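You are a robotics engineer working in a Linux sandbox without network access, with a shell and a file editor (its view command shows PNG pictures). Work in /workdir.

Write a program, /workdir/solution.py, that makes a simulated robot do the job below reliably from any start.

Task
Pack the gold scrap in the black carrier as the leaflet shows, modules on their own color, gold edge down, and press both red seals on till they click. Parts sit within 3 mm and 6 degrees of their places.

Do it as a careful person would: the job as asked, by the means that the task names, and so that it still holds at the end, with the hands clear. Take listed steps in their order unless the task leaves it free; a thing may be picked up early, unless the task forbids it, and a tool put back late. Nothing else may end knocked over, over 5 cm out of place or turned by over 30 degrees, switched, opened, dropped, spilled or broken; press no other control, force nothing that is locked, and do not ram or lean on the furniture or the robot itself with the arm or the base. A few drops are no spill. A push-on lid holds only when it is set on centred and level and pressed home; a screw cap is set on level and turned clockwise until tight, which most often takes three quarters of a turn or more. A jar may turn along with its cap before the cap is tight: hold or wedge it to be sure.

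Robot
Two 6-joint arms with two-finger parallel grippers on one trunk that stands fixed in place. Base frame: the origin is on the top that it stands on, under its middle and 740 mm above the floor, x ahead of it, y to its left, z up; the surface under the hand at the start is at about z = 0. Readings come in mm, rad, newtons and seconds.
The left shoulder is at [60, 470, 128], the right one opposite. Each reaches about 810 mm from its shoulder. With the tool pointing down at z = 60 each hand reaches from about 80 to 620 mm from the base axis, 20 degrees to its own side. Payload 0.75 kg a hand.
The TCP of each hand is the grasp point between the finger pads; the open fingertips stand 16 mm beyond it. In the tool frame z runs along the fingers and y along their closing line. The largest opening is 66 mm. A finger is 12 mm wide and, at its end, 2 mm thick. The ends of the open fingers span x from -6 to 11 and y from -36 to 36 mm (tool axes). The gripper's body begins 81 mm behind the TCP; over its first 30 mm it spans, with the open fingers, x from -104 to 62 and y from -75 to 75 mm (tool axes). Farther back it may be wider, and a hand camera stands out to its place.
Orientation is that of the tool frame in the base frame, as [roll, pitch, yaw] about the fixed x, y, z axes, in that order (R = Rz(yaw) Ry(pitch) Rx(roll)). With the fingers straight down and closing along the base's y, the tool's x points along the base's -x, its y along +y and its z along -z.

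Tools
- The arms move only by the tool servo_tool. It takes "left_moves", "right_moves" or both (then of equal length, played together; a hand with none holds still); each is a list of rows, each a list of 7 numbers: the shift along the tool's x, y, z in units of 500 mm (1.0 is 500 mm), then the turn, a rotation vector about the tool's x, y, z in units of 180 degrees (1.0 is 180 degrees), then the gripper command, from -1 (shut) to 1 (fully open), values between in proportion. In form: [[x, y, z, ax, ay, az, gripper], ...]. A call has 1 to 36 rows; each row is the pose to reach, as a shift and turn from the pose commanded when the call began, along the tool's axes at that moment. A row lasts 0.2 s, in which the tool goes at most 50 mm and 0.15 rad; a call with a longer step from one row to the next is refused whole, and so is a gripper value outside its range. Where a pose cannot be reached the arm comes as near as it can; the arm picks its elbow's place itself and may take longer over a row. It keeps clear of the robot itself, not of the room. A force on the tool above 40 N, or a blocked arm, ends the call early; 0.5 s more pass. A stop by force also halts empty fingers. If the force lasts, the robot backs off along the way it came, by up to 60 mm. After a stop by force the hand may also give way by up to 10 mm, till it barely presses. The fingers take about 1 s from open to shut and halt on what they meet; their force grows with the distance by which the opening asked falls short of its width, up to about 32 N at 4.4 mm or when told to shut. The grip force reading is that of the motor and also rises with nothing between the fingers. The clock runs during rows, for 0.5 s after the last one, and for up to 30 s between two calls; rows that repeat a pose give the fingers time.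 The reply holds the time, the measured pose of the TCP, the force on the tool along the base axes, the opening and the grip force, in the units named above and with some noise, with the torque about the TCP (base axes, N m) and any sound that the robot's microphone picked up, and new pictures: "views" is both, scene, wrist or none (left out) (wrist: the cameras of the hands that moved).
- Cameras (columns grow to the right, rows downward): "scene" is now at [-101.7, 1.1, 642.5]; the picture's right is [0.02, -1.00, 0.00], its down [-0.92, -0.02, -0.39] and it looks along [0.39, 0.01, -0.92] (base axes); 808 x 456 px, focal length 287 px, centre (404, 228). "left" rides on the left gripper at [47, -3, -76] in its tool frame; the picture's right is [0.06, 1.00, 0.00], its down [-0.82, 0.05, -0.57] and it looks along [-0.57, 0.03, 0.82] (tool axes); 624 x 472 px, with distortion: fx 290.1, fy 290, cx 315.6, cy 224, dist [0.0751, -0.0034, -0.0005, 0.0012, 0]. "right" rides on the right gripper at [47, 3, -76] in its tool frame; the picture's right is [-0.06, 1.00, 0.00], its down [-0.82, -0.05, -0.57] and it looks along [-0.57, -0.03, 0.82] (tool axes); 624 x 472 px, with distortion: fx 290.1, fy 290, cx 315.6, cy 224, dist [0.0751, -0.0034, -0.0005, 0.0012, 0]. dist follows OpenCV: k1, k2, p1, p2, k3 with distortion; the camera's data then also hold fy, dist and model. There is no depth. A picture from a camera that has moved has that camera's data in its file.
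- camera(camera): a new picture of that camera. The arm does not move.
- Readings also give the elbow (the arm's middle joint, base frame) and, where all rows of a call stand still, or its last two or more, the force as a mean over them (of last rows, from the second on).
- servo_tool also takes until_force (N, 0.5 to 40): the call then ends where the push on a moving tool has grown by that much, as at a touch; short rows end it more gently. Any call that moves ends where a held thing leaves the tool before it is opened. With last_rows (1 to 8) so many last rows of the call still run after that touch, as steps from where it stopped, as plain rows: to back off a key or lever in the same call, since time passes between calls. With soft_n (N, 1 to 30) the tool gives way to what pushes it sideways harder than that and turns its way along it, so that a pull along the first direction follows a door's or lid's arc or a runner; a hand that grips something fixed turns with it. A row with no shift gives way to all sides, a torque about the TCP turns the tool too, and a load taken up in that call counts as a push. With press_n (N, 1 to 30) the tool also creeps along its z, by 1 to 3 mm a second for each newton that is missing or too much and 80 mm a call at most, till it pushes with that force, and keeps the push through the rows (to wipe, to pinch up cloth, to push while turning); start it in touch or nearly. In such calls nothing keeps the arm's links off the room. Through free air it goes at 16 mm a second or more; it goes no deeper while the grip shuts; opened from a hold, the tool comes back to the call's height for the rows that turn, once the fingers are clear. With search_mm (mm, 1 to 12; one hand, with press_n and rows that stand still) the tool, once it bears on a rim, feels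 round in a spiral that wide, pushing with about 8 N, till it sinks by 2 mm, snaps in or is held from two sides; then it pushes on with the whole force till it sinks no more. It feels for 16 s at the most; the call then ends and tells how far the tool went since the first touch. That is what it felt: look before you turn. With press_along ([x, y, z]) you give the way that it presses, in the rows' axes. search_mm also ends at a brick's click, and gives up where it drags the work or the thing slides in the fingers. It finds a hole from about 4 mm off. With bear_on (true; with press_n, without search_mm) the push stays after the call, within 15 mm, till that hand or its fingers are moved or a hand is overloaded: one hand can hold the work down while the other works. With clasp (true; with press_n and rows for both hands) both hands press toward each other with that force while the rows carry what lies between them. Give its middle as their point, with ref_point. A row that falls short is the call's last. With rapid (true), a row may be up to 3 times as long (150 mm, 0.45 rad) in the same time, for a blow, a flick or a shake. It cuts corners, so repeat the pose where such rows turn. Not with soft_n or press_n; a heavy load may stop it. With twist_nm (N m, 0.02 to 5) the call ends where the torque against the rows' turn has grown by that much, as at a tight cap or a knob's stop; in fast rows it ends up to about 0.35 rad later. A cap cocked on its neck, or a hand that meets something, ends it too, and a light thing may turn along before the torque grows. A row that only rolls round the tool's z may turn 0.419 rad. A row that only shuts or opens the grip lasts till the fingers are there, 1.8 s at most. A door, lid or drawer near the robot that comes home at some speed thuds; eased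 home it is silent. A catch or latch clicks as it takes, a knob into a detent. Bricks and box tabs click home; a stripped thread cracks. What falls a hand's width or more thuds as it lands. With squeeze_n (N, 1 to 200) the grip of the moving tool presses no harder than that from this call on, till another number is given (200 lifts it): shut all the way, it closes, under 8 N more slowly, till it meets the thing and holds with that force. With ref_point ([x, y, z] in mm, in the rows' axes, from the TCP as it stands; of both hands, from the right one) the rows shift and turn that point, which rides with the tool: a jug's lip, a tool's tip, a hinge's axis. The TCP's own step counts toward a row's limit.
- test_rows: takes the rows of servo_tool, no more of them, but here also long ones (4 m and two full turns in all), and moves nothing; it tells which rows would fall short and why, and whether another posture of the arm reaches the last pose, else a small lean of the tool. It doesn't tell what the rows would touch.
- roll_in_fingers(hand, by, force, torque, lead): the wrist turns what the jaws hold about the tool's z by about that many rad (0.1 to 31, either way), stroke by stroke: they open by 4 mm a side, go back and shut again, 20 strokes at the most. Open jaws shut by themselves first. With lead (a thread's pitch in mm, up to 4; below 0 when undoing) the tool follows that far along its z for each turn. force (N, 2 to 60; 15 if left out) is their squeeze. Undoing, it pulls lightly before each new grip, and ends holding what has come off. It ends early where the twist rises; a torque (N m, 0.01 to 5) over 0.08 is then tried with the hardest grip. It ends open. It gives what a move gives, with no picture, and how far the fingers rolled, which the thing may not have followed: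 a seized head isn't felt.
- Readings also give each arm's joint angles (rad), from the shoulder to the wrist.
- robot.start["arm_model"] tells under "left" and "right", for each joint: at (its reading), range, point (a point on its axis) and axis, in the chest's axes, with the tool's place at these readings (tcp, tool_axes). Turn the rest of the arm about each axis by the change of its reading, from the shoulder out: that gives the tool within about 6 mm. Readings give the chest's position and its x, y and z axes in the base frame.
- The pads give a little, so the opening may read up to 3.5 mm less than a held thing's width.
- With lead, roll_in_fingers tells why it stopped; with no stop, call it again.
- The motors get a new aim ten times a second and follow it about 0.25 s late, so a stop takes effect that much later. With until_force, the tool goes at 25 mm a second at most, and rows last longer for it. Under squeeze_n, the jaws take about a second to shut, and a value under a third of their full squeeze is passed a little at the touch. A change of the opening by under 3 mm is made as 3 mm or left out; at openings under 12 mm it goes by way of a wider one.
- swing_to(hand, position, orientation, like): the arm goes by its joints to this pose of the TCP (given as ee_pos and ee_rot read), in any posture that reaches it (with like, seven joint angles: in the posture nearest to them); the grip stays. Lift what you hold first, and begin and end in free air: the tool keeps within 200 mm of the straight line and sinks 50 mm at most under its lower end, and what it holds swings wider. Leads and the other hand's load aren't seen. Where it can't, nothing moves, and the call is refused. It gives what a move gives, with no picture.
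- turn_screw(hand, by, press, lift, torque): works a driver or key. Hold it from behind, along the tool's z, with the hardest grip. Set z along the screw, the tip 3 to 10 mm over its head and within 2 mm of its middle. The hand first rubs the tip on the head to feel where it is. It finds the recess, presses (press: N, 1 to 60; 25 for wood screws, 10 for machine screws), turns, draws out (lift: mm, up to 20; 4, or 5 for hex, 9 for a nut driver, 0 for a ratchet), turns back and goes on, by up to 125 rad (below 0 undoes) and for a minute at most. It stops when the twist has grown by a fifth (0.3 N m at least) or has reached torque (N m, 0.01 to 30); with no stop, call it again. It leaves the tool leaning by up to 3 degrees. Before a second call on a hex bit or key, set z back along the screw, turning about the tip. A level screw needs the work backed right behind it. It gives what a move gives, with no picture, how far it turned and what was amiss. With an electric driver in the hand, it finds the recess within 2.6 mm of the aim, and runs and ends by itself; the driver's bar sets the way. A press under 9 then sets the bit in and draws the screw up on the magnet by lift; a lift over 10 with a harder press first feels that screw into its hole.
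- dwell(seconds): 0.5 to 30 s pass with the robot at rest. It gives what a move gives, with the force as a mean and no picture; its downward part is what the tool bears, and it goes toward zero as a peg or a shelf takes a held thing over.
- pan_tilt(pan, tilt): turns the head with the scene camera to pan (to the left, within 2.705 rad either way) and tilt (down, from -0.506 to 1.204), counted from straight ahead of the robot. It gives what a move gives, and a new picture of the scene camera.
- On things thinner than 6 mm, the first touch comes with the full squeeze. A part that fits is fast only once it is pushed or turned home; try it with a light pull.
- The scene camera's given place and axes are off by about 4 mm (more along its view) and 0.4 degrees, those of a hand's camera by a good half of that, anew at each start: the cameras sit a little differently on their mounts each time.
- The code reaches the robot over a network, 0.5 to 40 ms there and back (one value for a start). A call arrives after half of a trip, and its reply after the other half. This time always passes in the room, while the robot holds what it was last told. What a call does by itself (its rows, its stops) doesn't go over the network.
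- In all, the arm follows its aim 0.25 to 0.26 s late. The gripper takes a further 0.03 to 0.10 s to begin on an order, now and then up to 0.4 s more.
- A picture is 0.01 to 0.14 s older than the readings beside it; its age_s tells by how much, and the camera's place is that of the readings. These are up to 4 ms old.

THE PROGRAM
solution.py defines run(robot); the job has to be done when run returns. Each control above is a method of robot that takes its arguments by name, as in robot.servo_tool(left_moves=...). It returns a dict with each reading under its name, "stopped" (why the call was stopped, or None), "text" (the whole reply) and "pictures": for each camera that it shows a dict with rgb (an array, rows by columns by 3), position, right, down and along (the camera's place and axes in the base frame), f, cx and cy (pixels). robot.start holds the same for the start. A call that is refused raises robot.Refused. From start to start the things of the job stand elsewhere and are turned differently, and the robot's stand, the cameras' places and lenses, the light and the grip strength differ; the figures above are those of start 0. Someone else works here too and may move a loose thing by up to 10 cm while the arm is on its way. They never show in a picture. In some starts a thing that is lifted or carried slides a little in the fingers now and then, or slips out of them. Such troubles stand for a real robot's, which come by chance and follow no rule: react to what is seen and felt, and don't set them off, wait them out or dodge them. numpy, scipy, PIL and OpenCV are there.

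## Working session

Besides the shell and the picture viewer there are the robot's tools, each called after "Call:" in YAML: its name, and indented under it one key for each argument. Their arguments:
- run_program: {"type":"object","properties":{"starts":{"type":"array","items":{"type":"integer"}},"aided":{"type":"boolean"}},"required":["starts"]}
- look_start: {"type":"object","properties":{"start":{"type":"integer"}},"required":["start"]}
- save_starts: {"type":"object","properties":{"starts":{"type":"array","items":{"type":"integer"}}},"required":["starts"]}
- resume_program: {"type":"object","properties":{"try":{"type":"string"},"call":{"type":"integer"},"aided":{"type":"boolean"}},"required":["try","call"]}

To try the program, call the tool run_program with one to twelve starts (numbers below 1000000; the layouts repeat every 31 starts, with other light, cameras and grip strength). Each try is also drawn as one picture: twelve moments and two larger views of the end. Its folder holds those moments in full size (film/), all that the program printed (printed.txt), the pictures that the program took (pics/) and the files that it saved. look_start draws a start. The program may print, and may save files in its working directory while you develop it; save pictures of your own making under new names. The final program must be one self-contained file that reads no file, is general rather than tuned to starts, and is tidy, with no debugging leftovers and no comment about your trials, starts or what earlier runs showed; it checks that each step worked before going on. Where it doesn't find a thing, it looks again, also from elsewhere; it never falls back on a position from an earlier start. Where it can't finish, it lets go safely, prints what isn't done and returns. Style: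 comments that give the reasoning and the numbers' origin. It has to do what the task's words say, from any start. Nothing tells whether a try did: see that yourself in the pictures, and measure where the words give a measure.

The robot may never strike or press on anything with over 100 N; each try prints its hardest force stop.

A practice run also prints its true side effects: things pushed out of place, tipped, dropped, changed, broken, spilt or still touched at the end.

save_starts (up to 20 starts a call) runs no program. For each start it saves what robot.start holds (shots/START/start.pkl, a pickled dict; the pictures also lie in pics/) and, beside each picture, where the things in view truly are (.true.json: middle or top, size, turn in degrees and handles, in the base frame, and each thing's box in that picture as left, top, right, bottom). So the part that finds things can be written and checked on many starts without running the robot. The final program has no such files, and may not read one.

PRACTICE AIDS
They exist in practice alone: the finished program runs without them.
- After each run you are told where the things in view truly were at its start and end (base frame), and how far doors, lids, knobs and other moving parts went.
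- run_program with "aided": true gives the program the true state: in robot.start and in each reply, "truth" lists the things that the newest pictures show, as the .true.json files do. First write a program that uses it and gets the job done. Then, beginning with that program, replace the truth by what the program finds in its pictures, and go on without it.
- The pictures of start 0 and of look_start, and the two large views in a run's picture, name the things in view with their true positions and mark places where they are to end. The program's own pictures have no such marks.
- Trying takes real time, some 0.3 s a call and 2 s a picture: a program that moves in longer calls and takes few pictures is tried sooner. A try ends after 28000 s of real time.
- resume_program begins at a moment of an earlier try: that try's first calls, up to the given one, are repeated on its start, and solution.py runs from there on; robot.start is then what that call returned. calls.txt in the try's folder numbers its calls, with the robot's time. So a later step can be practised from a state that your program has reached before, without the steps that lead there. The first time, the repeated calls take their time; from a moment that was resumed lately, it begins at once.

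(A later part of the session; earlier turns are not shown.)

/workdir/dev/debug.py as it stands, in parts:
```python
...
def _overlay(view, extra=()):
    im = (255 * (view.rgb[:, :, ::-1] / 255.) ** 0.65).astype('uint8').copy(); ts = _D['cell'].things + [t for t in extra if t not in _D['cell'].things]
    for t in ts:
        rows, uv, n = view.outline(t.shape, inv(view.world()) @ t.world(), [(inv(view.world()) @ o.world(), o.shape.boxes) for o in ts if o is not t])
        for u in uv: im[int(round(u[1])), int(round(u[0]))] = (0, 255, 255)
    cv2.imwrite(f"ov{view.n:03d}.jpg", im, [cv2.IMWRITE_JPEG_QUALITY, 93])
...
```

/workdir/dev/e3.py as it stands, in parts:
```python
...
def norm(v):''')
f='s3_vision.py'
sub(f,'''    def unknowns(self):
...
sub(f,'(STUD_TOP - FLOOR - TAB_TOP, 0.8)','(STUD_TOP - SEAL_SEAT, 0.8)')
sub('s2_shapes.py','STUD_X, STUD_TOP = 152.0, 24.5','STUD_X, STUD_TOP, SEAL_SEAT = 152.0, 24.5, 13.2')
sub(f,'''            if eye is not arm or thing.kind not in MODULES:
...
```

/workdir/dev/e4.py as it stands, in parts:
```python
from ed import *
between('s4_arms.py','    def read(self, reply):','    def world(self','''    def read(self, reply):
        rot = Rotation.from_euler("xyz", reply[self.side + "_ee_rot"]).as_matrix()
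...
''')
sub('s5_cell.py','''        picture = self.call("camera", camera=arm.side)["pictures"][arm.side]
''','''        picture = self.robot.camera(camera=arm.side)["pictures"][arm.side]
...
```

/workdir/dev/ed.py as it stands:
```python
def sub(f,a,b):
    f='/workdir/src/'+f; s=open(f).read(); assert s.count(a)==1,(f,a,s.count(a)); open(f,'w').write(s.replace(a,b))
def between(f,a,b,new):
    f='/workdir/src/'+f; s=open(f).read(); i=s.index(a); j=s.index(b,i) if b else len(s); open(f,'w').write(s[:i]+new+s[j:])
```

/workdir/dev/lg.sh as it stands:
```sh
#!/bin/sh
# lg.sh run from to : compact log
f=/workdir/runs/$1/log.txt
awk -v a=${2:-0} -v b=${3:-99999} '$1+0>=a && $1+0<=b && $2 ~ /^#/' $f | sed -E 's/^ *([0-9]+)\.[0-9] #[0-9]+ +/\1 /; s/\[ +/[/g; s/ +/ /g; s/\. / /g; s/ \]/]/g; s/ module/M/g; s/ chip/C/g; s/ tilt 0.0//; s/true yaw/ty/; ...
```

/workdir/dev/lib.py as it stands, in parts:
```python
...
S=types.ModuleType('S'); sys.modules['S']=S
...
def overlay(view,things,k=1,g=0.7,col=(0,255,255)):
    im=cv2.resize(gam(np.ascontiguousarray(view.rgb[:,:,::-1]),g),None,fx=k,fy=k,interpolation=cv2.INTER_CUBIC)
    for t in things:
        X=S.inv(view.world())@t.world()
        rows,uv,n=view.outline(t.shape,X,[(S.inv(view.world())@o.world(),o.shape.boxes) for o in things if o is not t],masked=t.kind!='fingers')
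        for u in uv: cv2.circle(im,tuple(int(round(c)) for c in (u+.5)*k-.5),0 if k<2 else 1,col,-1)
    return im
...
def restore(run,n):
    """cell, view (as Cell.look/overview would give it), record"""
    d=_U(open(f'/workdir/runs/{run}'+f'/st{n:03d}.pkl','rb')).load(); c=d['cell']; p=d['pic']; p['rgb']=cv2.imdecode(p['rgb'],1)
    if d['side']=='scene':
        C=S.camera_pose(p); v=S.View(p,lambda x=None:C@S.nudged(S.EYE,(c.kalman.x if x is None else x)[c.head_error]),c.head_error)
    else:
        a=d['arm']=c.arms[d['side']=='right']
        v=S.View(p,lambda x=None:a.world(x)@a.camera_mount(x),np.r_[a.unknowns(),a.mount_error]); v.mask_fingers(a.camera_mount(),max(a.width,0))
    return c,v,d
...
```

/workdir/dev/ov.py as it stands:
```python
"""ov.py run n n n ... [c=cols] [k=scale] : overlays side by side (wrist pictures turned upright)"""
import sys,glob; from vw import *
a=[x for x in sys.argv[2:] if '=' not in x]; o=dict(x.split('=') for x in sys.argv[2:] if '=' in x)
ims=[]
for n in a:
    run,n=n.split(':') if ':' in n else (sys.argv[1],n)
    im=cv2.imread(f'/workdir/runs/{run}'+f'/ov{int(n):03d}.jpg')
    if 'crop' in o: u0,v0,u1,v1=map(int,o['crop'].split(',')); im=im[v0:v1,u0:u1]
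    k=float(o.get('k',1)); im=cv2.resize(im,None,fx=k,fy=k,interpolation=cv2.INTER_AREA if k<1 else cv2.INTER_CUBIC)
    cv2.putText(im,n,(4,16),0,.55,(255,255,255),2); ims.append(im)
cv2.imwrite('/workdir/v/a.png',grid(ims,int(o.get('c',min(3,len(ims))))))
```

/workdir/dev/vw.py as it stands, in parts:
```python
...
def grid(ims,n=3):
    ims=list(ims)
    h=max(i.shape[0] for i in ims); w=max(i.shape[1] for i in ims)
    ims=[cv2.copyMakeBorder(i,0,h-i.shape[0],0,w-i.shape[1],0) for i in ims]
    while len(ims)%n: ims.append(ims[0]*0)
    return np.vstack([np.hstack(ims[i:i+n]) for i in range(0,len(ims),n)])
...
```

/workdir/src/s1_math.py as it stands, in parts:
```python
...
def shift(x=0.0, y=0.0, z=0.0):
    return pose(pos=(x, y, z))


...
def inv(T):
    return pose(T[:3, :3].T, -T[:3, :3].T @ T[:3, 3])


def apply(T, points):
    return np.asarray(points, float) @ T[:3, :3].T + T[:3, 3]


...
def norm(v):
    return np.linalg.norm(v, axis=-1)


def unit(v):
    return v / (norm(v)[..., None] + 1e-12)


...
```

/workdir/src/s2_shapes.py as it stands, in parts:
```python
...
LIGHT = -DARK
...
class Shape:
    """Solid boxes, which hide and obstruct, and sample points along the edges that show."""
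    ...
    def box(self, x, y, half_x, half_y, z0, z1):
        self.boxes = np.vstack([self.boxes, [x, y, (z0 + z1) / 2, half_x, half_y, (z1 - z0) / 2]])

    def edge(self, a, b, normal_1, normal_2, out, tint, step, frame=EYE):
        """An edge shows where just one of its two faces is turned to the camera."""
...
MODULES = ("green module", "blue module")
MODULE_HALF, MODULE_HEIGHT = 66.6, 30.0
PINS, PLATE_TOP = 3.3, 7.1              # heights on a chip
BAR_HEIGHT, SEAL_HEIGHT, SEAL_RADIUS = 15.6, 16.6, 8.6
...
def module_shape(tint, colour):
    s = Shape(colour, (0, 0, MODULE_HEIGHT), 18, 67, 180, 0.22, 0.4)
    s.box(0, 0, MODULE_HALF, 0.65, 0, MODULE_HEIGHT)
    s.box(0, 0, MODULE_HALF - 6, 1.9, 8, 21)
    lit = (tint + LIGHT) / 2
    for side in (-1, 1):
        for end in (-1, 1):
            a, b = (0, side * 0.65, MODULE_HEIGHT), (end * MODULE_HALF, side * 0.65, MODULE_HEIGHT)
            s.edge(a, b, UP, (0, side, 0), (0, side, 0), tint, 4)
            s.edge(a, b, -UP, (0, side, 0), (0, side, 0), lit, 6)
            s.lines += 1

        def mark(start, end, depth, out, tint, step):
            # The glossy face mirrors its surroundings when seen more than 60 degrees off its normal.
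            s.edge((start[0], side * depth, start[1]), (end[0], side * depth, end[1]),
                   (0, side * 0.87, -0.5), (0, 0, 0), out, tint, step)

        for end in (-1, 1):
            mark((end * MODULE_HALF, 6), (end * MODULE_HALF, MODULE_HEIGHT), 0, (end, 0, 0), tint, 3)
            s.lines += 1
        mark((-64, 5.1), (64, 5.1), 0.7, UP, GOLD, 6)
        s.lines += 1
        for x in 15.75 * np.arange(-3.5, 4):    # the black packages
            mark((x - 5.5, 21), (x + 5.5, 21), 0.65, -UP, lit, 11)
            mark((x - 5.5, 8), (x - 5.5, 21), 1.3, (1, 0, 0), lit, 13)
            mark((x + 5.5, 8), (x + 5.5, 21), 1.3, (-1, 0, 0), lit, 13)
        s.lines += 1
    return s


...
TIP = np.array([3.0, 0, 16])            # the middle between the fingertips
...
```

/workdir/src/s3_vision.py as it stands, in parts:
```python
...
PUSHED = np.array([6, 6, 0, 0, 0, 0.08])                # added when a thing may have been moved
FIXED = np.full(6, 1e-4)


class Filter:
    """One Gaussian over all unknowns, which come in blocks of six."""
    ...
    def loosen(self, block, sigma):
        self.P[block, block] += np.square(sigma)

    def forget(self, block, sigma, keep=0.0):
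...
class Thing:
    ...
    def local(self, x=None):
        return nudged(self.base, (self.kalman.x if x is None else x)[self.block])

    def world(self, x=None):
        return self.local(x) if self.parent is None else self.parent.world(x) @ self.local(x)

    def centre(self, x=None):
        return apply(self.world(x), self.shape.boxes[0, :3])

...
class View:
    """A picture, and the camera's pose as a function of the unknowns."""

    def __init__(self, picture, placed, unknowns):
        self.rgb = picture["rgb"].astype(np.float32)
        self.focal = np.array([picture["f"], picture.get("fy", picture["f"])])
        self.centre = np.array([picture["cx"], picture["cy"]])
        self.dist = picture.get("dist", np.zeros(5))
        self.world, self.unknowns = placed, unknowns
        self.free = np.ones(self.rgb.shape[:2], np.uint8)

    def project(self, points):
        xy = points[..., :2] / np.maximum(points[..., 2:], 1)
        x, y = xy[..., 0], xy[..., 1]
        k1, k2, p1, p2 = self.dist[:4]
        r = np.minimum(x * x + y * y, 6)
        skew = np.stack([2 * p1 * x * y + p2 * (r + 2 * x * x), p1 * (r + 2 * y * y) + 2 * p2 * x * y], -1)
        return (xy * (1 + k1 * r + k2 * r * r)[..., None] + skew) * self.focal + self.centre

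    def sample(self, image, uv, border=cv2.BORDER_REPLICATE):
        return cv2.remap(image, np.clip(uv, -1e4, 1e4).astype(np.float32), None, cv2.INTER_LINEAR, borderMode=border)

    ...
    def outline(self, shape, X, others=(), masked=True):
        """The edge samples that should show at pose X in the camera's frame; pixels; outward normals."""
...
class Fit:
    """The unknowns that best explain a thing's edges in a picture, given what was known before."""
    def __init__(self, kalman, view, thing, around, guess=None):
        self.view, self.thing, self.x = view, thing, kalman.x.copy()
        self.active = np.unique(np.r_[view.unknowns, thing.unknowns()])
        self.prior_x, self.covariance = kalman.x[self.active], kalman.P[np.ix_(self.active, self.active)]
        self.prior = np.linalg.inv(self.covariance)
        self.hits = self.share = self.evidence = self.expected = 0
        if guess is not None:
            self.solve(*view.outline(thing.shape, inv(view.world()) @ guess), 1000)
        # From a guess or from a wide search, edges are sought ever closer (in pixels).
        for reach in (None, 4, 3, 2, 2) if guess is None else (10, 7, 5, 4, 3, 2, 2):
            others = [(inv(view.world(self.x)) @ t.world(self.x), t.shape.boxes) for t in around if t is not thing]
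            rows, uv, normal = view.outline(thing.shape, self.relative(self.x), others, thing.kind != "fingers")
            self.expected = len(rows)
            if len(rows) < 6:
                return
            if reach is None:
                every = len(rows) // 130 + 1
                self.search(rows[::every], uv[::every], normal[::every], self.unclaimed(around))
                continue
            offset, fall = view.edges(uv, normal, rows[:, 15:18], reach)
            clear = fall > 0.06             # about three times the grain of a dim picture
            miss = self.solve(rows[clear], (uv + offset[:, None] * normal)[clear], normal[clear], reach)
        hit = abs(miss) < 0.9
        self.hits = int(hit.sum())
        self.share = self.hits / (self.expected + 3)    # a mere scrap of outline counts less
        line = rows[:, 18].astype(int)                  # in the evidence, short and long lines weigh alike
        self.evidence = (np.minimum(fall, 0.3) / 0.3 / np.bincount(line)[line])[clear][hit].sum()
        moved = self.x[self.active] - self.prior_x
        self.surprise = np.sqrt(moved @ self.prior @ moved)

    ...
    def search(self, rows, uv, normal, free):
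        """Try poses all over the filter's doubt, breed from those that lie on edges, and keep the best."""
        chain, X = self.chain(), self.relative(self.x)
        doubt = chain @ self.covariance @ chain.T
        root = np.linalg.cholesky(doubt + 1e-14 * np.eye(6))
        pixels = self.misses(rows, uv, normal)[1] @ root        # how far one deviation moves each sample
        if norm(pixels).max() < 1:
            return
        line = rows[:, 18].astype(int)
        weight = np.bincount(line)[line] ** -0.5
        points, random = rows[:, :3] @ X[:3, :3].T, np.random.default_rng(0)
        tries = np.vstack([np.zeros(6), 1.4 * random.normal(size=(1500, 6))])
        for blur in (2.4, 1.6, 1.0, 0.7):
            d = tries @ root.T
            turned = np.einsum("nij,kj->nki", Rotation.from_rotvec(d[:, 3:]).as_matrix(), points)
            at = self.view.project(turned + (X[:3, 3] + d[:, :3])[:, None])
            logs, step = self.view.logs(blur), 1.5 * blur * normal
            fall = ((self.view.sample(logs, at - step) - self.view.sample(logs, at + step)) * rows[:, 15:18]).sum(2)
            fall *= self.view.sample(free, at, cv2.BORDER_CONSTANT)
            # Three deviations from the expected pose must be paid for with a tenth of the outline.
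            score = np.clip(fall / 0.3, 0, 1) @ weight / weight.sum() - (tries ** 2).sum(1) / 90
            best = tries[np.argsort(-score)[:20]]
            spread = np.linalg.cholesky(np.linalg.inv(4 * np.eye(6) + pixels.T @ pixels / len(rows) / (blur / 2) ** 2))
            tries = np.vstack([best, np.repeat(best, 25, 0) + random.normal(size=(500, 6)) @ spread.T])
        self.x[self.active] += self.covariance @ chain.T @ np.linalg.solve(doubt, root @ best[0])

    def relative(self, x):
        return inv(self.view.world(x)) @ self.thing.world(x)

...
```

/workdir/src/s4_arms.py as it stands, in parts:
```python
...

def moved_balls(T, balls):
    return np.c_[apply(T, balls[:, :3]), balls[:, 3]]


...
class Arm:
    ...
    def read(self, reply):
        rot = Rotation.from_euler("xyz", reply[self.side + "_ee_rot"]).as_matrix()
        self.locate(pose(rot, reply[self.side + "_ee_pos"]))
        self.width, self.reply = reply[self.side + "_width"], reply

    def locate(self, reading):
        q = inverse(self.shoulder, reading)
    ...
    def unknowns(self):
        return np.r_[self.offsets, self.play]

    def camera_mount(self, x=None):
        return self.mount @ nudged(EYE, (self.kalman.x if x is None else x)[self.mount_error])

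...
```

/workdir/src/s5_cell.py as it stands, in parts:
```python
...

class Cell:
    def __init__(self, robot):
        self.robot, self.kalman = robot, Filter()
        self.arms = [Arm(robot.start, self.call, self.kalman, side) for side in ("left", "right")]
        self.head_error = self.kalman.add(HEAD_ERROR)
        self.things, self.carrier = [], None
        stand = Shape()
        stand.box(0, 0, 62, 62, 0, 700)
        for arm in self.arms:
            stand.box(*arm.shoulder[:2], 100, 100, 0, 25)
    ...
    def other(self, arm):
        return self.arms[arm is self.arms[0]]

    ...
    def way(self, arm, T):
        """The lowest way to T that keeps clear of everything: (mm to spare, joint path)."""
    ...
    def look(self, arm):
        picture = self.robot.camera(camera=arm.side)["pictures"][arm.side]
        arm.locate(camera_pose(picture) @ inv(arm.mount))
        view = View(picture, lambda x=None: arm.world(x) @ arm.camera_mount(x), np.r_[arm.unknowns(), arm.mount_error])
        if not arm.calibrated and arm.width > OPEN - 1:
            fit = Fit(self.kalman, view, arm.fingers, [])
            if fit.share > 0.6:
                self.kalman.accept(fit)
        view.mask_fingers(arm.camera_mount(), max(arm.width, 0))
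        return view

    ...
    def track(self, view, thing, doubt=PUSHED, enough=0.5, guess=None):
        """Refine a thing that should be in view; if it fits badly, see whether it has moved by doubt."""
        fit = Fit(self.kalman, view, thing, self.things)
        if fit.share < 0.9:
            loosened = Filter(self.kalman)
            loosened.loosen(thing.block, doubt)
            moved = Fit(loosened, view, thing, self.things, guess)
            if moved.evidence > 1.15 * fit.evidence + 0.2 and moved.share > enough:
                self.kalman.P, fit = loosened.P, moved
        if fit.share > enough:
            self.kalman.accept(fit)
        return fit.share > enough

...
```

```bash
cd /workdir/dev; cat > m3.py <<'E'
import re,sys,glob
# first misfit after each descent, per kind
for f in sorted(sum((glob.glob(f'/workdir/runs/{p}*/log.txt') for p in sys.argv[2:]),[])):
    kind=None; out=[]; fresh=False; na=0
    for l in open(f):
        m=re.search(r'PACK (\D+)\d',l)
        if m: kind=m.group(1)
        if ' insert ' in l: na=0
        if 'approach' in l: fresh=True; na+=1
        if 'misfit' in l and kind and re.search(sys.argv[1],kind):
            v=[float(x) for x in re.findall(r'-?\d+\.?\d*',l.split('misfit')[1])[:7]]
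            held=' w ' in l
            if fresh and held: out.append(f"\n   {kind[:7]} a{na} ({v[0]},{v[1]}|{max(v[3:])})")
            elif held: out.append(f" {max(v[3:])}")
            else: out.append(f" => ({v[0]},{v[1]}|{max(v[3:])})")
            fresh=False; na=0
    if out: print(f.split('/')[-2],''.join(out))
E
python3 m3.py chip 014 016; python3 m3.py 'bar|lid' 013 014 016
```

```text
014_start0 
   large c a4 (-0.3,3.2|5.1) 4.8 5.1 4.9 5.7 4.8 4.5 4.4
   large c a14 (-0.0,-2.8|1.3) => (0.2,-0.1|-0.3)
   large c a9 (0.7,0.1|-0.4) => (0.7,0.4|0.1)
   small c a12 (1.3,1.8|5.1) 5.2 5.4 5.6 6.8 0.8 => (-1.2,-0.8|0.7)
   small c a7 (-0.2,-0.8|0.1) => (0.0,-0.5|0.2)
014_start13 
   large c a8 (0.2,0.7|-0.2) => (0.2,0.7|0.1)
   large c a10 (0.5,1.6|7.5) 7.3 7.0 7.0 7.0 7.0 7.0 7.1
   large c a3 (0.9,-0.5|-0.4) => (0.7,-0.4|-0.1)
   small c a4 (0.4,2.6|4.9) 5.0 5.1 5.5 2.7 0.2 => (-1.1,-0.6|0.4)
   small c a6 (1.2,5.3|5.1) 5.3 5.3 5.5 5.4 3.7 1.2 => (-1.0,-1.0|0.4)
016_start1 
   large c a4 (-0.0,-0.7|-0.2) => (0.0,-0.8|-1.2)
   large c a4 (-0.1,-0.2|0.4) => (-0.2,-0.2|2.0)
   small c a9 (0.5,-1.9|4.5) 4.2 4.2 4.3 1.8 0.8 => (-0.4,0.8|0.5)
016_start13 
   large c a12 (-0.3,-0.9|4.5) 5.0 3.1 2.0 1.0 => (0.7,1.0|0.4)
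   large c a12 (1.2,-0.1|-0.2) => (0.7,0.0|0.1)
   small c a11 (-0.2,-1.2|4.4) 5.1 5.0 4.8 4.6 4.2 3.8 3.7
   small c a11 (0.2,-1.0|0.3) => (0.5,-0.4|0.3)
016_start21 
   large c a7 (1.5,-0.8|5.0) 4.9 4.9 4.8 3.7 4.2 4.4 3.5
   large c a4 (0.6,-0.0|-0.2) => (0.5,-0.1|-0.0)
   large c a14 (1.5,0.9|4.2) 4.4 4.4 4.3 4.2 0.7 => (-0.4,-0.4|0.4)
   small c a14 (2.4,0.5|4.9) 5.0 5.1 5.1 5.0 5.0 5.0 4.8
   small c a12 (-0.4,-1.4|4.1) 5.1 3.9 4.3 4.4 4.4 4.4 4.3
   small c a11 (2.1,0.7|5.2) 5.2 5.3 5.4 5.4 5.5 5.6 2.0
   small c a12 (0.4,-0.8|0.1) => (0.6,-0.6|0.8)
   small c a12 (2.1,1.2|5.8) 5.8 5.9 5.8 5.8 5.8 5.8 2.8
   small c a10 (1.8,0.8|5.1) 5.2 5.2 5.3 5.3 1.5 => (-0.7,-0.7|1.5)
016_start8 
   large c a10 (0.9,0.3|4.3) 4.4 4.4 4.4 4.4 1.2 => (-0.9,-0.3|0.8)
   large c a9 (0.8,0.6|-0.1) => (0.7,0.7|0.3)
013_start0 
   lid a5 (0.8,-7.5|22.7) 24.3 23.0 22.5 24.6 19.5 26.3 25.8
   lid a3 (-2.7,-7.2|17.3) 15.4 21.1 21.0 15.9 19.4 19.9 19.4
013_start13 
   bar a2 (0.9,-1.1|5.4) 5.5 5.6 5.9 6.2 5.1 5.0 4.9
   bar a3 (-4.5,5.1|8.7) 8.4 9.9 11.3 11.4 11.7 11.6 12.1
   bar a4 (0.5,0.5|11.0) 11.0 11.2 11.3 11.3 11.1 1.5 => (-0.6,-0.2|0.1)
014_start0 
   bar a6 (0.2,0.8|0.5) => (0.4,0.7|0.3)
   lid a4 (0.2,-1.5|1.4) => (1.0,-1.4|0.5)
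014_start13 
   bar a5 (0.2,-0.7|1.4) => (0.1,-0.5|2.0)
016_start21 
   bar a11 (-1.0,-0.5|1.2) => (-0.7,-1.0|0.5)
```

```bash
cd /workdir/dev; W=200 ./lg.sh 016_start21 1759 1812 | cut -c1-190 | head -40
```

```text
1759 grip l 66 -> 65.8 F 0.1
1759 verify left bar0 [-50 0 38.] yaw 0.0
1759 look 407 right
1759 ok carrier0 86/95e4.4s0.2 86/95e4.4s0.2 [166.2 16.6 0.1] yaw -80.5 tilt 0.1 ERR [-2.8 0.6 0.1] ty -80.0 tilt 0
1759 ok bar0 138/138e7.7s0.7 [157.2 65.1 38.3] yaw -80.4 tilt 0.4 ERR [-3.7 0.1 0.1] ty -80.0 tilt 0
1759 look 408 left
1759 ok carrier0 184/221e8.8s0.7 185/221e8.8s0.7 [166.1 16.5 0.1] yaw -80.5 tilt 0.1 ERR [-2.8 0.5 0.1] ty -80.0 tilt 0
1759 ok bar0 98/98e4.6s0.8 [157.2 64.8 38.4] yaw -80.4 tilt 0.2 ERR [-3.8 -0.2 0.2] ty -80.0 tilt 0
1759 misfit [-0.7 -1 0.3] z [0.2 0.2 0.4 0.5] 
1759 PACK lid0 [0 0 8.] yaw 0.0
1759 take left lid0 G([0 0 59.] z [0 0 -1.] x [-1 0 -0.])
1759 park right
1776 look 409 left
1776 ok lid0 58/58e4.0s1.9 [331.3 335.6 -0] yaw -3.6 ERR [-1.7 -1.4 -0] ty 177.0 tilt 0
1778 grip l 34 -> 33.7 F 0.1
1780 approach l miss [0.94 -0.17 0.27 -5.4 -6.56 2.01] lead [-5 -5 -2 1 1 -7.] q2 2.13
1783 approach l miss [0.99 0 1.2 3.6 0.1 -0.35] lead [-4 -6 2 -1 -3 -6.] q2 2.14
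1785 grip l 0 -> 17.5 F 33.1
1787 look 410 left
1787 ok lid0 34/34e4.0s0.8 [330.5 335.7 57.4] yaw -3.2 tilt 0.1 nudge [-0.96 0.03 -0.08 0.06 -0.26 -0.1] ERR [-0.6 -1.3 0.4] ty 177.0 tilt 0
1787 insert left [0 0 8.] yaw 0.0
1791 look 411 left
1791 FAIL carrier0 0/0e0.0s0.0 0/0e0.0s0.0 [166.3 16.7 0.1] yaw -80.5 tilt 0.1 ERR [-2.7 0.7 0.1] ty -80.0 tilt 0
1791 ok lid0 33/34e3.9s0.6 33/34e3.9s0.2 [162.7 25.8 63.7] yaw -80.0 tilt 1.4 nudge [-1.09 0.02 -0.13 0.04 -0.38 -0.09] ERR [-4.1 0.9 -0.3] ty 100.0 tilt 1
1791 TROUBLE the carrier is not where it was
1791 regroup
1791 PACK lid0 [0 0 8.] yaw 0.0
1791 find carrier0 [166.28 16.69 0.09]
1791 park left
1799 look 412 scene
1799 ok carrier0 46/194e1.1s0.9 44/334e2.2s0.8 336/408e15.2s0.2 336/408e15.2s0.2 [166.5 16.2 -0] yaw -80.6 ERR [-2.5 0.2 -0] ty -80.0 tilt 0
1799 insert left [0 0 8.] yaw 0.0
1809 look 413 left
1809 FAIL carrier0 0/0e0.0s0.0 0/0e0.0s0.0 [166.5 16.2 -0] yaw -80.6 ERR [-2.5 0.2 -0] ty -80.0 tilt 0
1809 ok lid0 32/34e3.7s0.2 32/34e3.7s0.1 [160.4 17.4 65.5] yaw -80.2 tilt 0.4 nudge [-1.15 0.02 -0.11 0.04 -0.45 -0.09] ERR [-4.5 0.2 -0.5] ty 100.0 tilt 1
1809 TROUBLE the carrier is not where it was
1809 regroup
1809 PACK lid0 [0 0 8.] yaw 0.0
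1809 find carrier0 [166.46 16.22 -0.01]
1809 park left
```

```bash
cd /workdir/dev; ./lg.sh 014_start0 880 1000 | grep -E "PACK|look|lid0|carrier0" | head -24 | cut -c1-150; python3 ov.py 016_start21 411 412 k=0.9 c=2
```

```text
882 look 246 right
882 ok carrier0 16/21e1.8s0.9 17/21e2.1s1.3 [306.5 -91.8 0.5] yaw -91.0 tilt 0.2 ERR [4.5 1.3 0.5] ty -91.0 tilt 0
882 look 247 left
882 ok carrier0 91/113e4.1s1.1 96/113e4.0s0.9 [306.5 -91.8 0.5] yaw -91.0 tilt 0.2 ERR [4.4 1.3 0.5] ty -91.0 tilt 0
884 look 248 right
884 ok carrier0 13/21e2.7s1.7 13/21e2.7s1.6 [307.1 -92.4 0.5] yaw -90.9 tilt 0.2 ERR [5.1 0.6 0.5] ty -91.0 tilt 0
884 look 249 left
884 ok carrier0 100/118e3.9s2.3 100/118e3.9s0.8 [306.5 -91.5 0.5] yaw -91.0 tilt 0.2 ERR [4.5 1.5 0.5] ty -91.0 tilt 0
890 look 250 right
890 ok carrier0 66/74e4.8s0.8 66/74e4.8s0.5 [307.1 -92.1 0.5] yaw -91.0 tilt 0.2 ERR [5 1 0.5] ty -91.0 tilt 0
890 look 251 left
890 ok carrier0 114/118e4.3s1.8 [306.2 -91.3 0.5] yaw -91.0 tilt 0.2 ERR [4.2 1.7 0.5] ty -91.0 tilt 0
890 PACK lid0 [0 0 8.] yaw 0.0
890 take left lid0 G([0 0 62.] z [-0.5 0 -0.87] x [-0.87 0 0.5])
896 look 252 left
896 ok lid0 58/58e4.0s2.6 [217 276.8 0.1] yaw 9.5 ERR [4 -1.2 0.1] ty -171.0 tilt 0
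909 look 253 left
909 ok lid0 44/44e4.0s0.6 [216.5 276.2 58.6] yaw 8.9 tilt 0.6 nudge [0.13 0 -0.51 0.1 -0.12 -0.09] ERR [3.4 -1.5 0.6] ty -171.0 tilt 1
923 look 254 left
923 FAIL carrier0 0/0e0.0s0.0 0/0e0.0s0.0 [306.1 -91.3 0.5] yaw -91.0 tilt 0.2 ERR [4 1.8 0.5] ty -91.0 tilt 0
923 ok lid0 44/44e3.9s0.2 [301.1 -85.7 56.5] yaw 88.0 tilt 1.7 nudge [0.06 0 -0.54 0.11 -0.15 -0.09] ERR [5.5 1.3 -1.5] ty -92.0 tilt 1
923 look 255 right
923 ok carrier0 49/49e2.9s1.6 [306 -91.5 0.5] yaw -91.0 tilt 0.2 ERR [3.9 1.5 0.5] ty -91.0 tilt 0
923 ok lid0 42/88e3.2s1.6 44/90e3.2s2.6 [299.7 -86.3 57.2] yaw 88.0 tilt 1.6 nudge [0.19 0 -0.49 0.12 -0.05 -0.1] ERR [4 0.7 -0.8] ty -92.0 tilt 1
```

View /workdir/v/a.png

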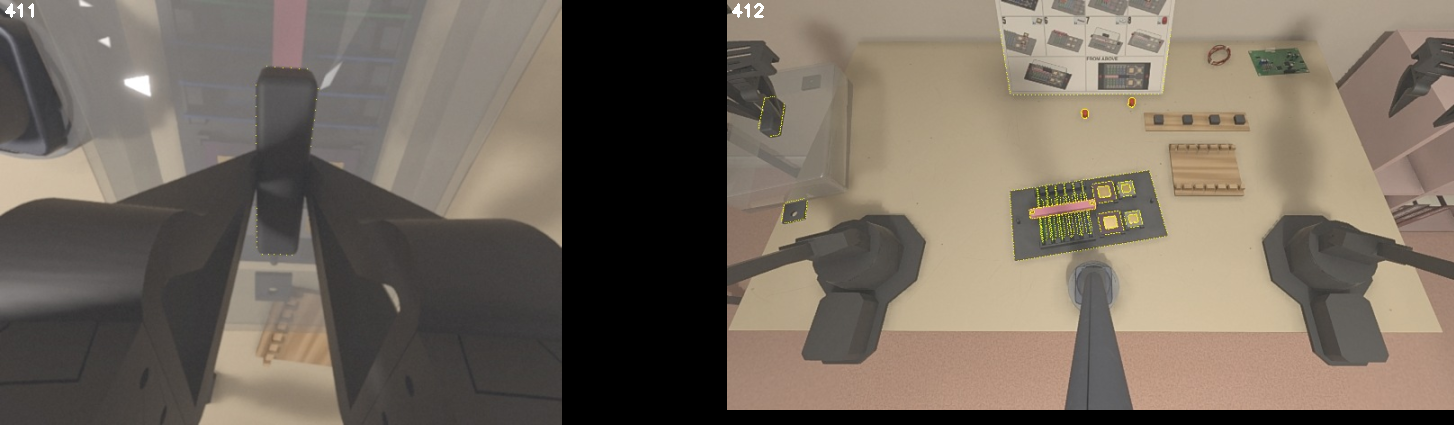

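```bash
cd /workdir/dev; cat > e5.py <<'E'
from ed import *
sub('s3_vision.py','''        self.P[block, block] += np.square(sigma)
''','''        """Add doubt: six deviations, or rows that each give one direction."""
        rows = np.diag(sigma) if np.ndim(sigma) == 1 else sigma
        self.P[np.ix_(block, block)] += rows.T @ rows
''')
sub('s5_cell.py','''            loosened.loosen(thing.block, doubt)
''','''            loosened.loosen(thing.block, doubt)
            if thing.kind in MODULES:       # its row of packages also fits when shifted by one or two
                loosened.loosen(thing.block, np.r_[12 * thing.local()[:3, 0], 0, 0, 0][None])
''')
sub('s2_shapes.py','''    lit = (tint + LIGHT) / 2
    for side in (-1, 1):
''','''    lit = (tint + LIGHT) / 2
    for end in (-1, 1):     # from above, only the rim's ends tell where along its length it is
        s.edge((end * MODULE_HALF, -0.6, MODULE_HEIGHT), (end * MODULE_HALF, 0.6, MODULE_HEIGHT),
               (-end * 0.5, 0, 0.87), (0, 0, 0), (end, 0, 0), tint, 0.4)
        s.lines += 1
    for side in (-1, 1):
''')
E
python3 e5.py; cat > t17.py <<'E'
from lib import *
import sys
def err(t,d):
    tr=d['truth'] if isinstance(d['truth'],list) else d['truth']['things']
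    c=S.apply(t.world(),[0,0,15]); o=min((o for o in tr if o['name']=='memory module'),key=lambda o:S.norm(c-o['centre']))
    return (t.world()[:3,:3].T@(c-o['centre'])).round(1)
for a in sys.argv[1:]:
    run,n=a.split(':'); c,v,d=restore(run,int(n))
    held=[x.held for x in c.arms if x.held]
    if held: c.track(v,c.carrier,S.PUSHED,0.4); t=held[0]
    else: t=min((t for t in c.things if t.kind in S.MODULES and not t.packed),key=lambda t:S.norm((t.world()[:3,3]-d['arm'].world()[:3,3])[:2]*[.3,1]))
    e0=err(t,d); t0=time.time(); F=[]; init=S.Fit.__init__
    def g(s,*a,**k): init(s,*a,**k); F.append(f'{s.hits}/{s.expected} e{s.evidence:.1f}')
    S.Fit.__init__=g; ok=c.track(v,t,S.SLID if held else S.STANDING,0.3); S.Fit.__init__=init
    print(a,'held' if held else '',e0,'->',err(t,d),ok,F,round(time.time()-t0,1))
E
./lg.sh 016_start25 110 119 | grep look; grep -h -A1 "look" ../runs/016_start4/log.txt | grep -B1 "module" | grep look | head -0; for r in 016_start4 016_start1 016_start8; do grep -A3 " take " ../runs/$r/log.txt | grep look | head -7 | awk -v r=$r '{printf "%s:%s ", r,$4}'; done > /tmp/l.txt; python3 t17.py 016_start4:69 016_start25:16 016_start25:18 016_start25:15 $(cat /tmp/l.txt)
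```

```text
115 look 16 left
115 look 17 right
118 look 18 left
118 look 19 right
016_start4:69 held [-10.3   1.1   0.6] -> [ 2.4  0.8 -0.6] True ['76/110 e4.5', '101/123 e7.0'] 0.2
016_start25:16 held [-22.6  -2.3  -6.9] -> [-19.7  -1.5  -1.2] True ['79/118 e5.0', '79/118 e5.0'] 0.2
016_start25:18 held [-20.7  -2.   -0.9] -> [-20.5  -1.6  -1.1] True ['70/106 e4.8', '70/106 e4.8'] 0.2
016_start25:15  [-21.3  10.9  -8. ] -> [-12.    7.9  -8. ] True ['39/59 e2.6', '35/59 e2.4'] 0.1
016_start4:9  [-5.5 -0.8 -0.1] -> [-5.5 -0.8 -0.1] True ['20/41 e2.2', '22/41 e2.4'] 0.1
016_start4:10 held [-2.6  2.3 -0.4] -> [12.1  2.3 -1.7] True ['21/62 e1.3', '38/62 e2.8'] 0.2
016_start4:21  [-7.8 -1.1 -0.1] -> [-8.  -1.  -0.1] True ['37/39 e4.4', '37/39 e4.4'] 0.1
016_start4:22 held [ 0.2 -5.6 -0.7] -> [-11.8  -4.2  -1.6] True ['36/62 e2.5', '45/62 e3.7'] 0.1
016_start4:33  [-7.9 -0.9 -0.1] -> [-7.4 -0.7 -0. ] True ['36/62 e3.0', '36/62 e3.0'] 0.1
016_start4:46  [-8.6 -0.8 -0.1] -> [-6.6 -1.   0.1] True ['34/62 e3.6', '34/62 e3.4'] 0.1
016_start4:57  [-9.4 -1.  -0.1] -> [-6.7 -0.9 -0.1] True ['33/62 e3.5', '37/62 e3.8'] 0.1
016_start1:9  [ 4.2  1.5 -0.1] -> [ 4.   1.4 -0.1] True ['34/56 e2.2', '35/56 e2.3'] 0.1
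016_start1:26  [ 4.8  1.3 -0.1] -> [ 3.9  1.3 -0.1] True ['45/62 e3.7', '46/62 e3.8'] 0.1
016_start1:39  [ 4.1  1.  -0.1] -> [ 4.   1.  -0.1] True ['48/74 e3.1', '48/74 e3.1'] 0.1
016_start1:54  [ 3.7  1.5 -0.1] -> [ 2.8  1.6 -0.1] True ['42/59 e3.6', '42/59 e3.6'] 0.1
016_start1:65  [ 5.3  1.1 -0.1] -> [ 4.9  1.1 -0.1] True ['41/55 e3.9', '38/54 e3.7'] 0.1
016_start1:84  [10.4  1.  -0. ] -> [ 7.6  1.1 -0.1] True ['36/56 e3.4', '36/65 e3.0'] 0.1Traceback (most recent call last):
  File "/workdir/dev/t17.py", line 11, in <module>
    else: t=min((t for t in c.things if t.kind in S.MODULES and not t.packed),key=lambda t:S.norm((t.world()[:3,3]-d['arm'].world()[:3,3])[:2]*[.3,1]))
            ~~~^^^^^^^^^^^^^^^^^^^^^^^^^^^^^^^^^^^^^^^^^^^^^^^^^^^^^^^^^^^^^^^^^^^^^^^^^^^^^^^^^^^^^^^^^^^^^^^^^^^^^^^^^^^^^^^^^^^^^^^^^^^^^^^^^^^^^^^^
ValueError: min() iterable argument is empty
```

```bash
cd /workdir/dev; cat >> t17.py <<'E'
    im=overlay(v,[t],2,0.7); u=(v.project(S.apply(S.inv(v.world()),t.centre()))*2).astype(int); u=np.clip(u,[260,200],[1248-260,944-200])
    IM.append(im[u[1]-200:u[1]+200,u[0]-260:u[0]+260])
cv2.imwrite('/workdir/v/a.png',grid(IM,min(len(IM),2)))
E
sed -i 's/^import sys/import sys; IM=[]/' t17.py; python3 t17.py 016_start25:16 016_start4:10 016_start4:22 016_start4:68
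```

```text
016_start25:16 held [-22.6  -2.3  -6.9] -> [-19.7  -1.5  -1.2] True ['79/118 e5.0', '79/118 e5.0'] 0.2
016_start4:10 held [-2.6  2.3 -0.4] -> [12.1  2.3 -1.7] True ['21/62 e1.3', '38/62 e2.8'] 0.2
016_start4:22 held [ 0.2 -5.6 -0.7] -> [-11.8  -4.2  -1.6] True ['36/62 e2.5', '45/62 e3.7'] 0.2
016_start4:68  [-21.6  -0.8  -0. ] -> [-5.6  0.5 -0. ] True ['23/62 e1.8', '34/58 e2.9'] 0.1
```

View /workdir/v/a.png

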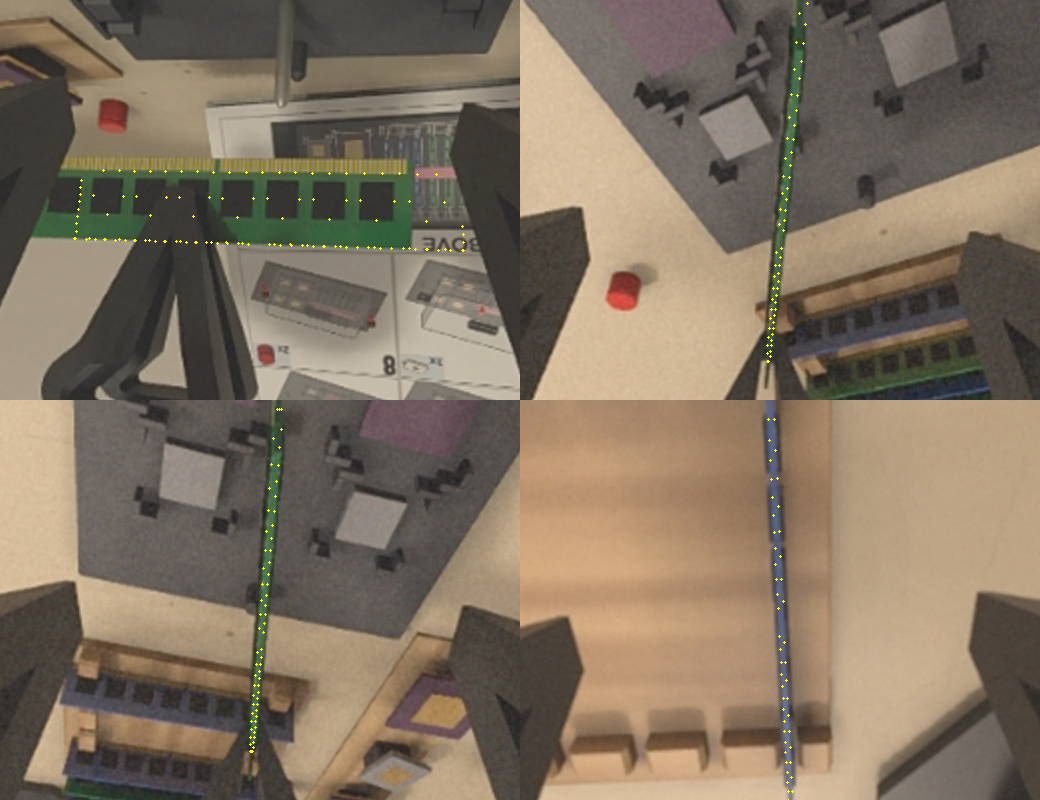

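```bash
cd /workdir/dev; cat > e6.py <<'E'
from ed import *
sub('s3_vision.py','''            fall *= self.view.sample(free, at, cv2.BORDER_CONSTANT)
            # Three deviations from the expected pose must be paid for with a tenth of the outline.
            score = np.clip(fall / 0.3, 0, 1) @ weight / weight.sum() - (tries ** 2).sum(1) / 90
''','''            merit = (np.clip(fall / 0.3, 0, 1) - CHANCE) * self.view.sample(free, at, cv2.BORDER_CONSTANT)
            # Three deviations from the expected pose must be paid for with a tenth of the outline.
            score = merit @ weight / weight.sum() - (tries ** 2).sum(1) / 90
''')
sub('s3_vision.py','''        self.evidence = (np.minimum(fall, 0.3) / 0.3 / np.bincount(line)[line])[clear][hit].sum()
''','''        self.evidence = (np.minimum(fall, 0.3) / 0.3 / np.bincount(line)[line])[clear][hit].sum()
        self.evidence -= CHANCE * len(set(line))
''')
sub('s3_vision.py','''FIXED = np.full(6, 1e-4)
''','''FIXED = np.full(6, 1e-4)
CHANCE = 0.3        # so much of a wrong outline meets edges by chance; what is hidden counts as much
''')
sub('s3_vision.py','''            others = [(inv(view.world(self.x)) @ t.world(self.x), t.shape.boxes) for t in around if t is not thing]
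''','''            others = [(inv(view.world(self.x)) @ t.world(self.x), t.shape.boxes)
                      for t in around + view.hands if t is not thing]
''')
sub('s3_vision.py','''    """A picture, and the camera's pose as a function of the unknowns."""

    def __init__(self, picture, placed, unknowns):
''','''    """A picture, the camera's pose as a function of the unknowns, and the hands that may be in the way."""

    def __init__(self, picture, placed, unknowns, hands=()):
        self.hands = list(hands)
''')
sub('s4_arms.py','''def moved_balls(''','''def gripper_shape(width):
    """The gripper as boxes, for what it hides from the other hand's camera."""
    s = Shape()
    s.box(0, 0, 34, 76, -108, -78)
    s.box(0, 0, 45, 45, -200, -108)
    for low, high in zip((0, 6, 13, 22, 35, 53), (6, 13, 22, 35, 53, 94)):
        half, thick = min(5 + 0.4 * high, 29), min(2 + 0.435 * high, 26)
        for side in (-1, 1):
            s.box(TIP[0], side * (width + thick - 1) / 2, half, (thick + 1) / 2, TIP[2] - high, TIP[2] - low)
    return s


def moved_balls(''')
sub('s4_arms.py','''        self.width, self.reply = reply[self.side + "_width"], reply
''','''        self.width, self.reply = reply[self.side + "_width"], reply
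        self.shape = gripper_shape(self.width)
''')
sub('s5_cell.py','''        view = View(picture, lambda x=None: arm.world(x) @ arm.camera_mount(x), np.r_[arm.unknowns(), arm.mount_error])
''','''        view = View(picture, lambda x=None: arm.world(x) @ arm.camera_mount(x),
                    np.r_[arm.unknowns(), arm.mount_error], [self.other(arm)])
''')
sub('s5_cell.py','''            if thing.kind in MODULES:       # its row of packages also fits when shifted by one or two
                loosened''','''            if thing.kind in MODULES and shows_length(view, thing):
                loosened''')
sub('s5_cell.py','''            if moved.evidence > 1.15 * fit.evidence + 0.2 and moved.share > enough:''','''            if moved.evidence > fit.evidence + 0.15 * abs(fit.evidence) + 0.4 and moved.share > enough:''')
sub('s5_cell.py','''class Cell:
''','''def shows_length(view, module):
    """Whether a picture can tell that a module is off lengthwise by one of its packages or more."""
    facing = abs(unit(view.world()[:3, 3] - module.centre()) @ module.world()[:3, 1])
    return facing > 0.5 or not isinstance(module.parent, Arm)       # edge on, fingers hide its end


class Cell:
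''')
E
python3 e6.py; python3 - <<'E'
s=open('/workdir/dev/lib.py').read()
s=s.replace("np.r_[a.unknowns(),a.mount_error]); v.mask","np.r_[a.unknowns(),a.mount_error],[c.other(a)]); v.mask")
s=s.replace("c=d['cell']; p=d['pic']","c=d['cell']; [setattr(x,'shape',S.gripper_shape(x.width)) for x in c.arms]; p=d['pic']")
s=s.replace("for o in things if o is not t],masked","for o in things+view.hands if o is not t],masked")
open('/workdir/dev/lib.py','w').write(s)
s=open('/workdir/dev/debug.py').read()
s=s.replace("for o in ts if o is not t])","for o in ts + view.hands if o is not t])")
open('/workdir/dev/debug.py','w').write(s)
E
python3 t17.py 016_start25:16 016_start4:10 016_start4:22 016_start4:68 016_start25:18 016_start4:69
```

```text
016_start25:16 held [-22.6  -2.3  -6.9] -> [-19.7  -1.4  -1.2] True ['73/98 e2.6', '75/99 e2.7'] 0.2
016_start4:10 held [-2.6  2.3 -0.4] -> [-2.6  2.1 -0.2] True ['21/48 e0.1', '21/48 e-0.0'] 0.1
016_start4:22 held [ 0.2 -5.6 -0.7] -> [ 0.2 -4.2 -0.2] True ['33/48 e1.6', '31/48 e1.3'] 0.1
016_start4:68  [-21.6  -0.8  -0. ] -> [-5.6  0.5 -0. ] True ['23/62 e0.0', '34/58 e1.4'] 0.1
016_start25:18 held [-20.7  -2.   -0.9] -> [-20.5  -1.6  -1. ] True ['62/81 e3.1', '61/81 e3.1'] 0.2
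016_start4:69 held [-10.3   1.1   0.6] -> [ 2.4  0.8 -0.7] True ['71/96 e2.4', '98/110 e4.3'] 0.2
```

```bash
cd /workdir/dev; cat > e7.py <<'E'
from ed import *
between('s5_cell.py','            loosened = Filter(self.kalman)\n','            if moved.evidence >','''            loosened, lengthwise = Filter(self.kalman), thing.kind in MODULES and shows_length(view, thing)
            loosened.loosen(thing.block, doubt)
            loosened.loosen(thing.block, np.r_[12 * lengthwise * thing.local()[:3, 0], 0, 0, 0][None])
            moved = Fit(loosened, view, thing, self.things, guess)
            T = view.world() @ moved.relative(moved.x)
            aliases = [Fit(loosened, view, thing, self.things, T @ shift(k * PITCH)) for k in (-2, -1, 1, 2) * lengthwise]
            moved = max([moved] + aliases, key=lambda f: f.evidence - f.surprise / 10)
''')
sub('s5_cell.py','''    return facing > 0.5 or not''','''    return bool(facing > 0.5) or not''')
sub('s3_vision.py','self.hits = self.share = self.evidence = self.expected = 0','self.hits = self.share = self.evidence = self.expected = self.surprise = 0')
sub('s2_shapes.py','MODULE_HALF, MODULE_HEIGHT = 66.6, 30.0\n','MODULE_HALF, MODULE_HEIGHT, PITCH = 66.6, 30.0, 15.75    # its eight packages are PITCH apart\n')
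sub('s2_shapes.py','for x in 15.75 * np.arange','for x in PITCH * np.arange')
E
python3 e7.py; python3 t17.py 016_start25:16 016_start4:10 016_start4:22 016_start4:68 016_start25:18 016_start4:69 $(cat /tmp/l.txt | cut -d' ' -f5-13)
```

```text
016_start25:16 held [-22.6  -2.3  -6.9] -> [-3.5 -2.5 -1. ] True ['73/98 e2.6', '75/99 e2.7', '55/69 e2.1', '65/82 e3.2', '84/91 e4.0', '62/78 e2.6'] 0.5
016_start4:10 held [-2.6  2.3 -0.4] -> [-2.6  2.1 -0.2] True ['21/48 e0.1', '21/48 e-0.0'] 0.1
016_start4:22 held [ 0.2 -5.6 -0.7] -> [ 0.2 -4.2 -0.2] True ['33/48 e1.6', '31/48 e1.3'] 0.1
016_start4:68  [-21.6  -0.8  -0. ] -> [-5.6  0.5 -0. ] True ['23/62 e0.0', '34/58 e1.4', '22/62 e-0.0', '24/62 e0.1', '29/52 e1.4', '24/62 e0.1'] 0.3
016_start25:18 held [-20.7  -2.   -0.9] -> [-4.5 -2.4 -1. ] True ['62/81 e3.1', '61/81 e3.1', '49/72 e1.5', '55/74 e2.2', '75/88 e4.4', '57/78 e1.5'] 0.5
016_start4:69 held [-10.3   1.1   0.6] -> [ 2.4  0.8 -0.7] True ['71/96 e2.4', '98/110 e4.3', '62/85 e2.4', '73/98 e2.4', '65/97 e1.7', '51/83 e0.8'] 0.5
016_start4:33  [-7.9 -0.9 -0.1] -> [-7.4 -0.7 -0. ] True ['36/62 e1.2', '36/62 e1.2', '36/62 e1.2', '36/62 e1.2', '29/53 e1.0', '36/62 e1.2'] 0.3
016_start4:46  [-8.6 -0.8 -0.1] -> [-5.9 -0.8 -0.1] True ['35/62 e1.8', '35/62 e1.8', '27/49 e1.1', '34/54 e1.7', '36/62 e1.2', '23/62 e0.0'] 0.3
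016_start4:57  [-9.4 -1.  -0.1] -> [-6.7 -0.9 -0.1] True ['33/62 e1.7', '37/62 e2.0', '24/62 e0.1', '27/62 e0.4', '28/57 e1.2', '34/62 e1.0'] 0.3
016_start1:9  [ 4.2  1.5 -0.1] -> [ 4.   1.4 -0.1] True ['34/56 e0.7', '34/56 e0.7', '34/56 e0.7', '34/56 e0.7', '34/56 e0.7', '34/56 e0.7'] 0.3
016_start1:26  [ 4.8  1.3 -0.1] -> [ 3.9  1.3 -0.1] True ['45/62 e1.9', '46/62 e2.0', '46/62 e2.0', '38/53 e1.8', '46/62 e2.0', '46/62 e2.0'] 0.3
016_start1:39  [ 4.1  1.  -0.1] -> [ 4.   1.  -0.1] True ['48/74 e1.3', '48/74 e1.3', '48/74 e1.3', '42/63 e1.6', '37/74 e0.3', '37/74 e0.3'] 0.3
016_start1:54  [ 3.7  1.5 -0.1] -> [ 2.8  1.6 -0.1] True ['41/59 e2.0', '44/59 e2.2', '45/62 e2.0', '37/52 e2.3', '45/62 e2.0', '44/62 e1.9'] 0.3
016_start1:65  [ 5.3  1.1 -0.1] -> [ 4.9  1.1 -0.1] True ['41/55 e2.4', '38/54 e2.2', '38/54 e2.2', '33/47 e2.2', '38/54 e2.2', '38/54 e2.2'] 0.3
016_start1:84  [10.4  1.  -0. ] -> [ 7.6  1.1 -0.1] True ['35/56 e1.8', '40/65 e1.8', '37/65 e1.6', '29/57 e1.2', '37/65 e1.6', '36/62 e0.8'] 0.3
```

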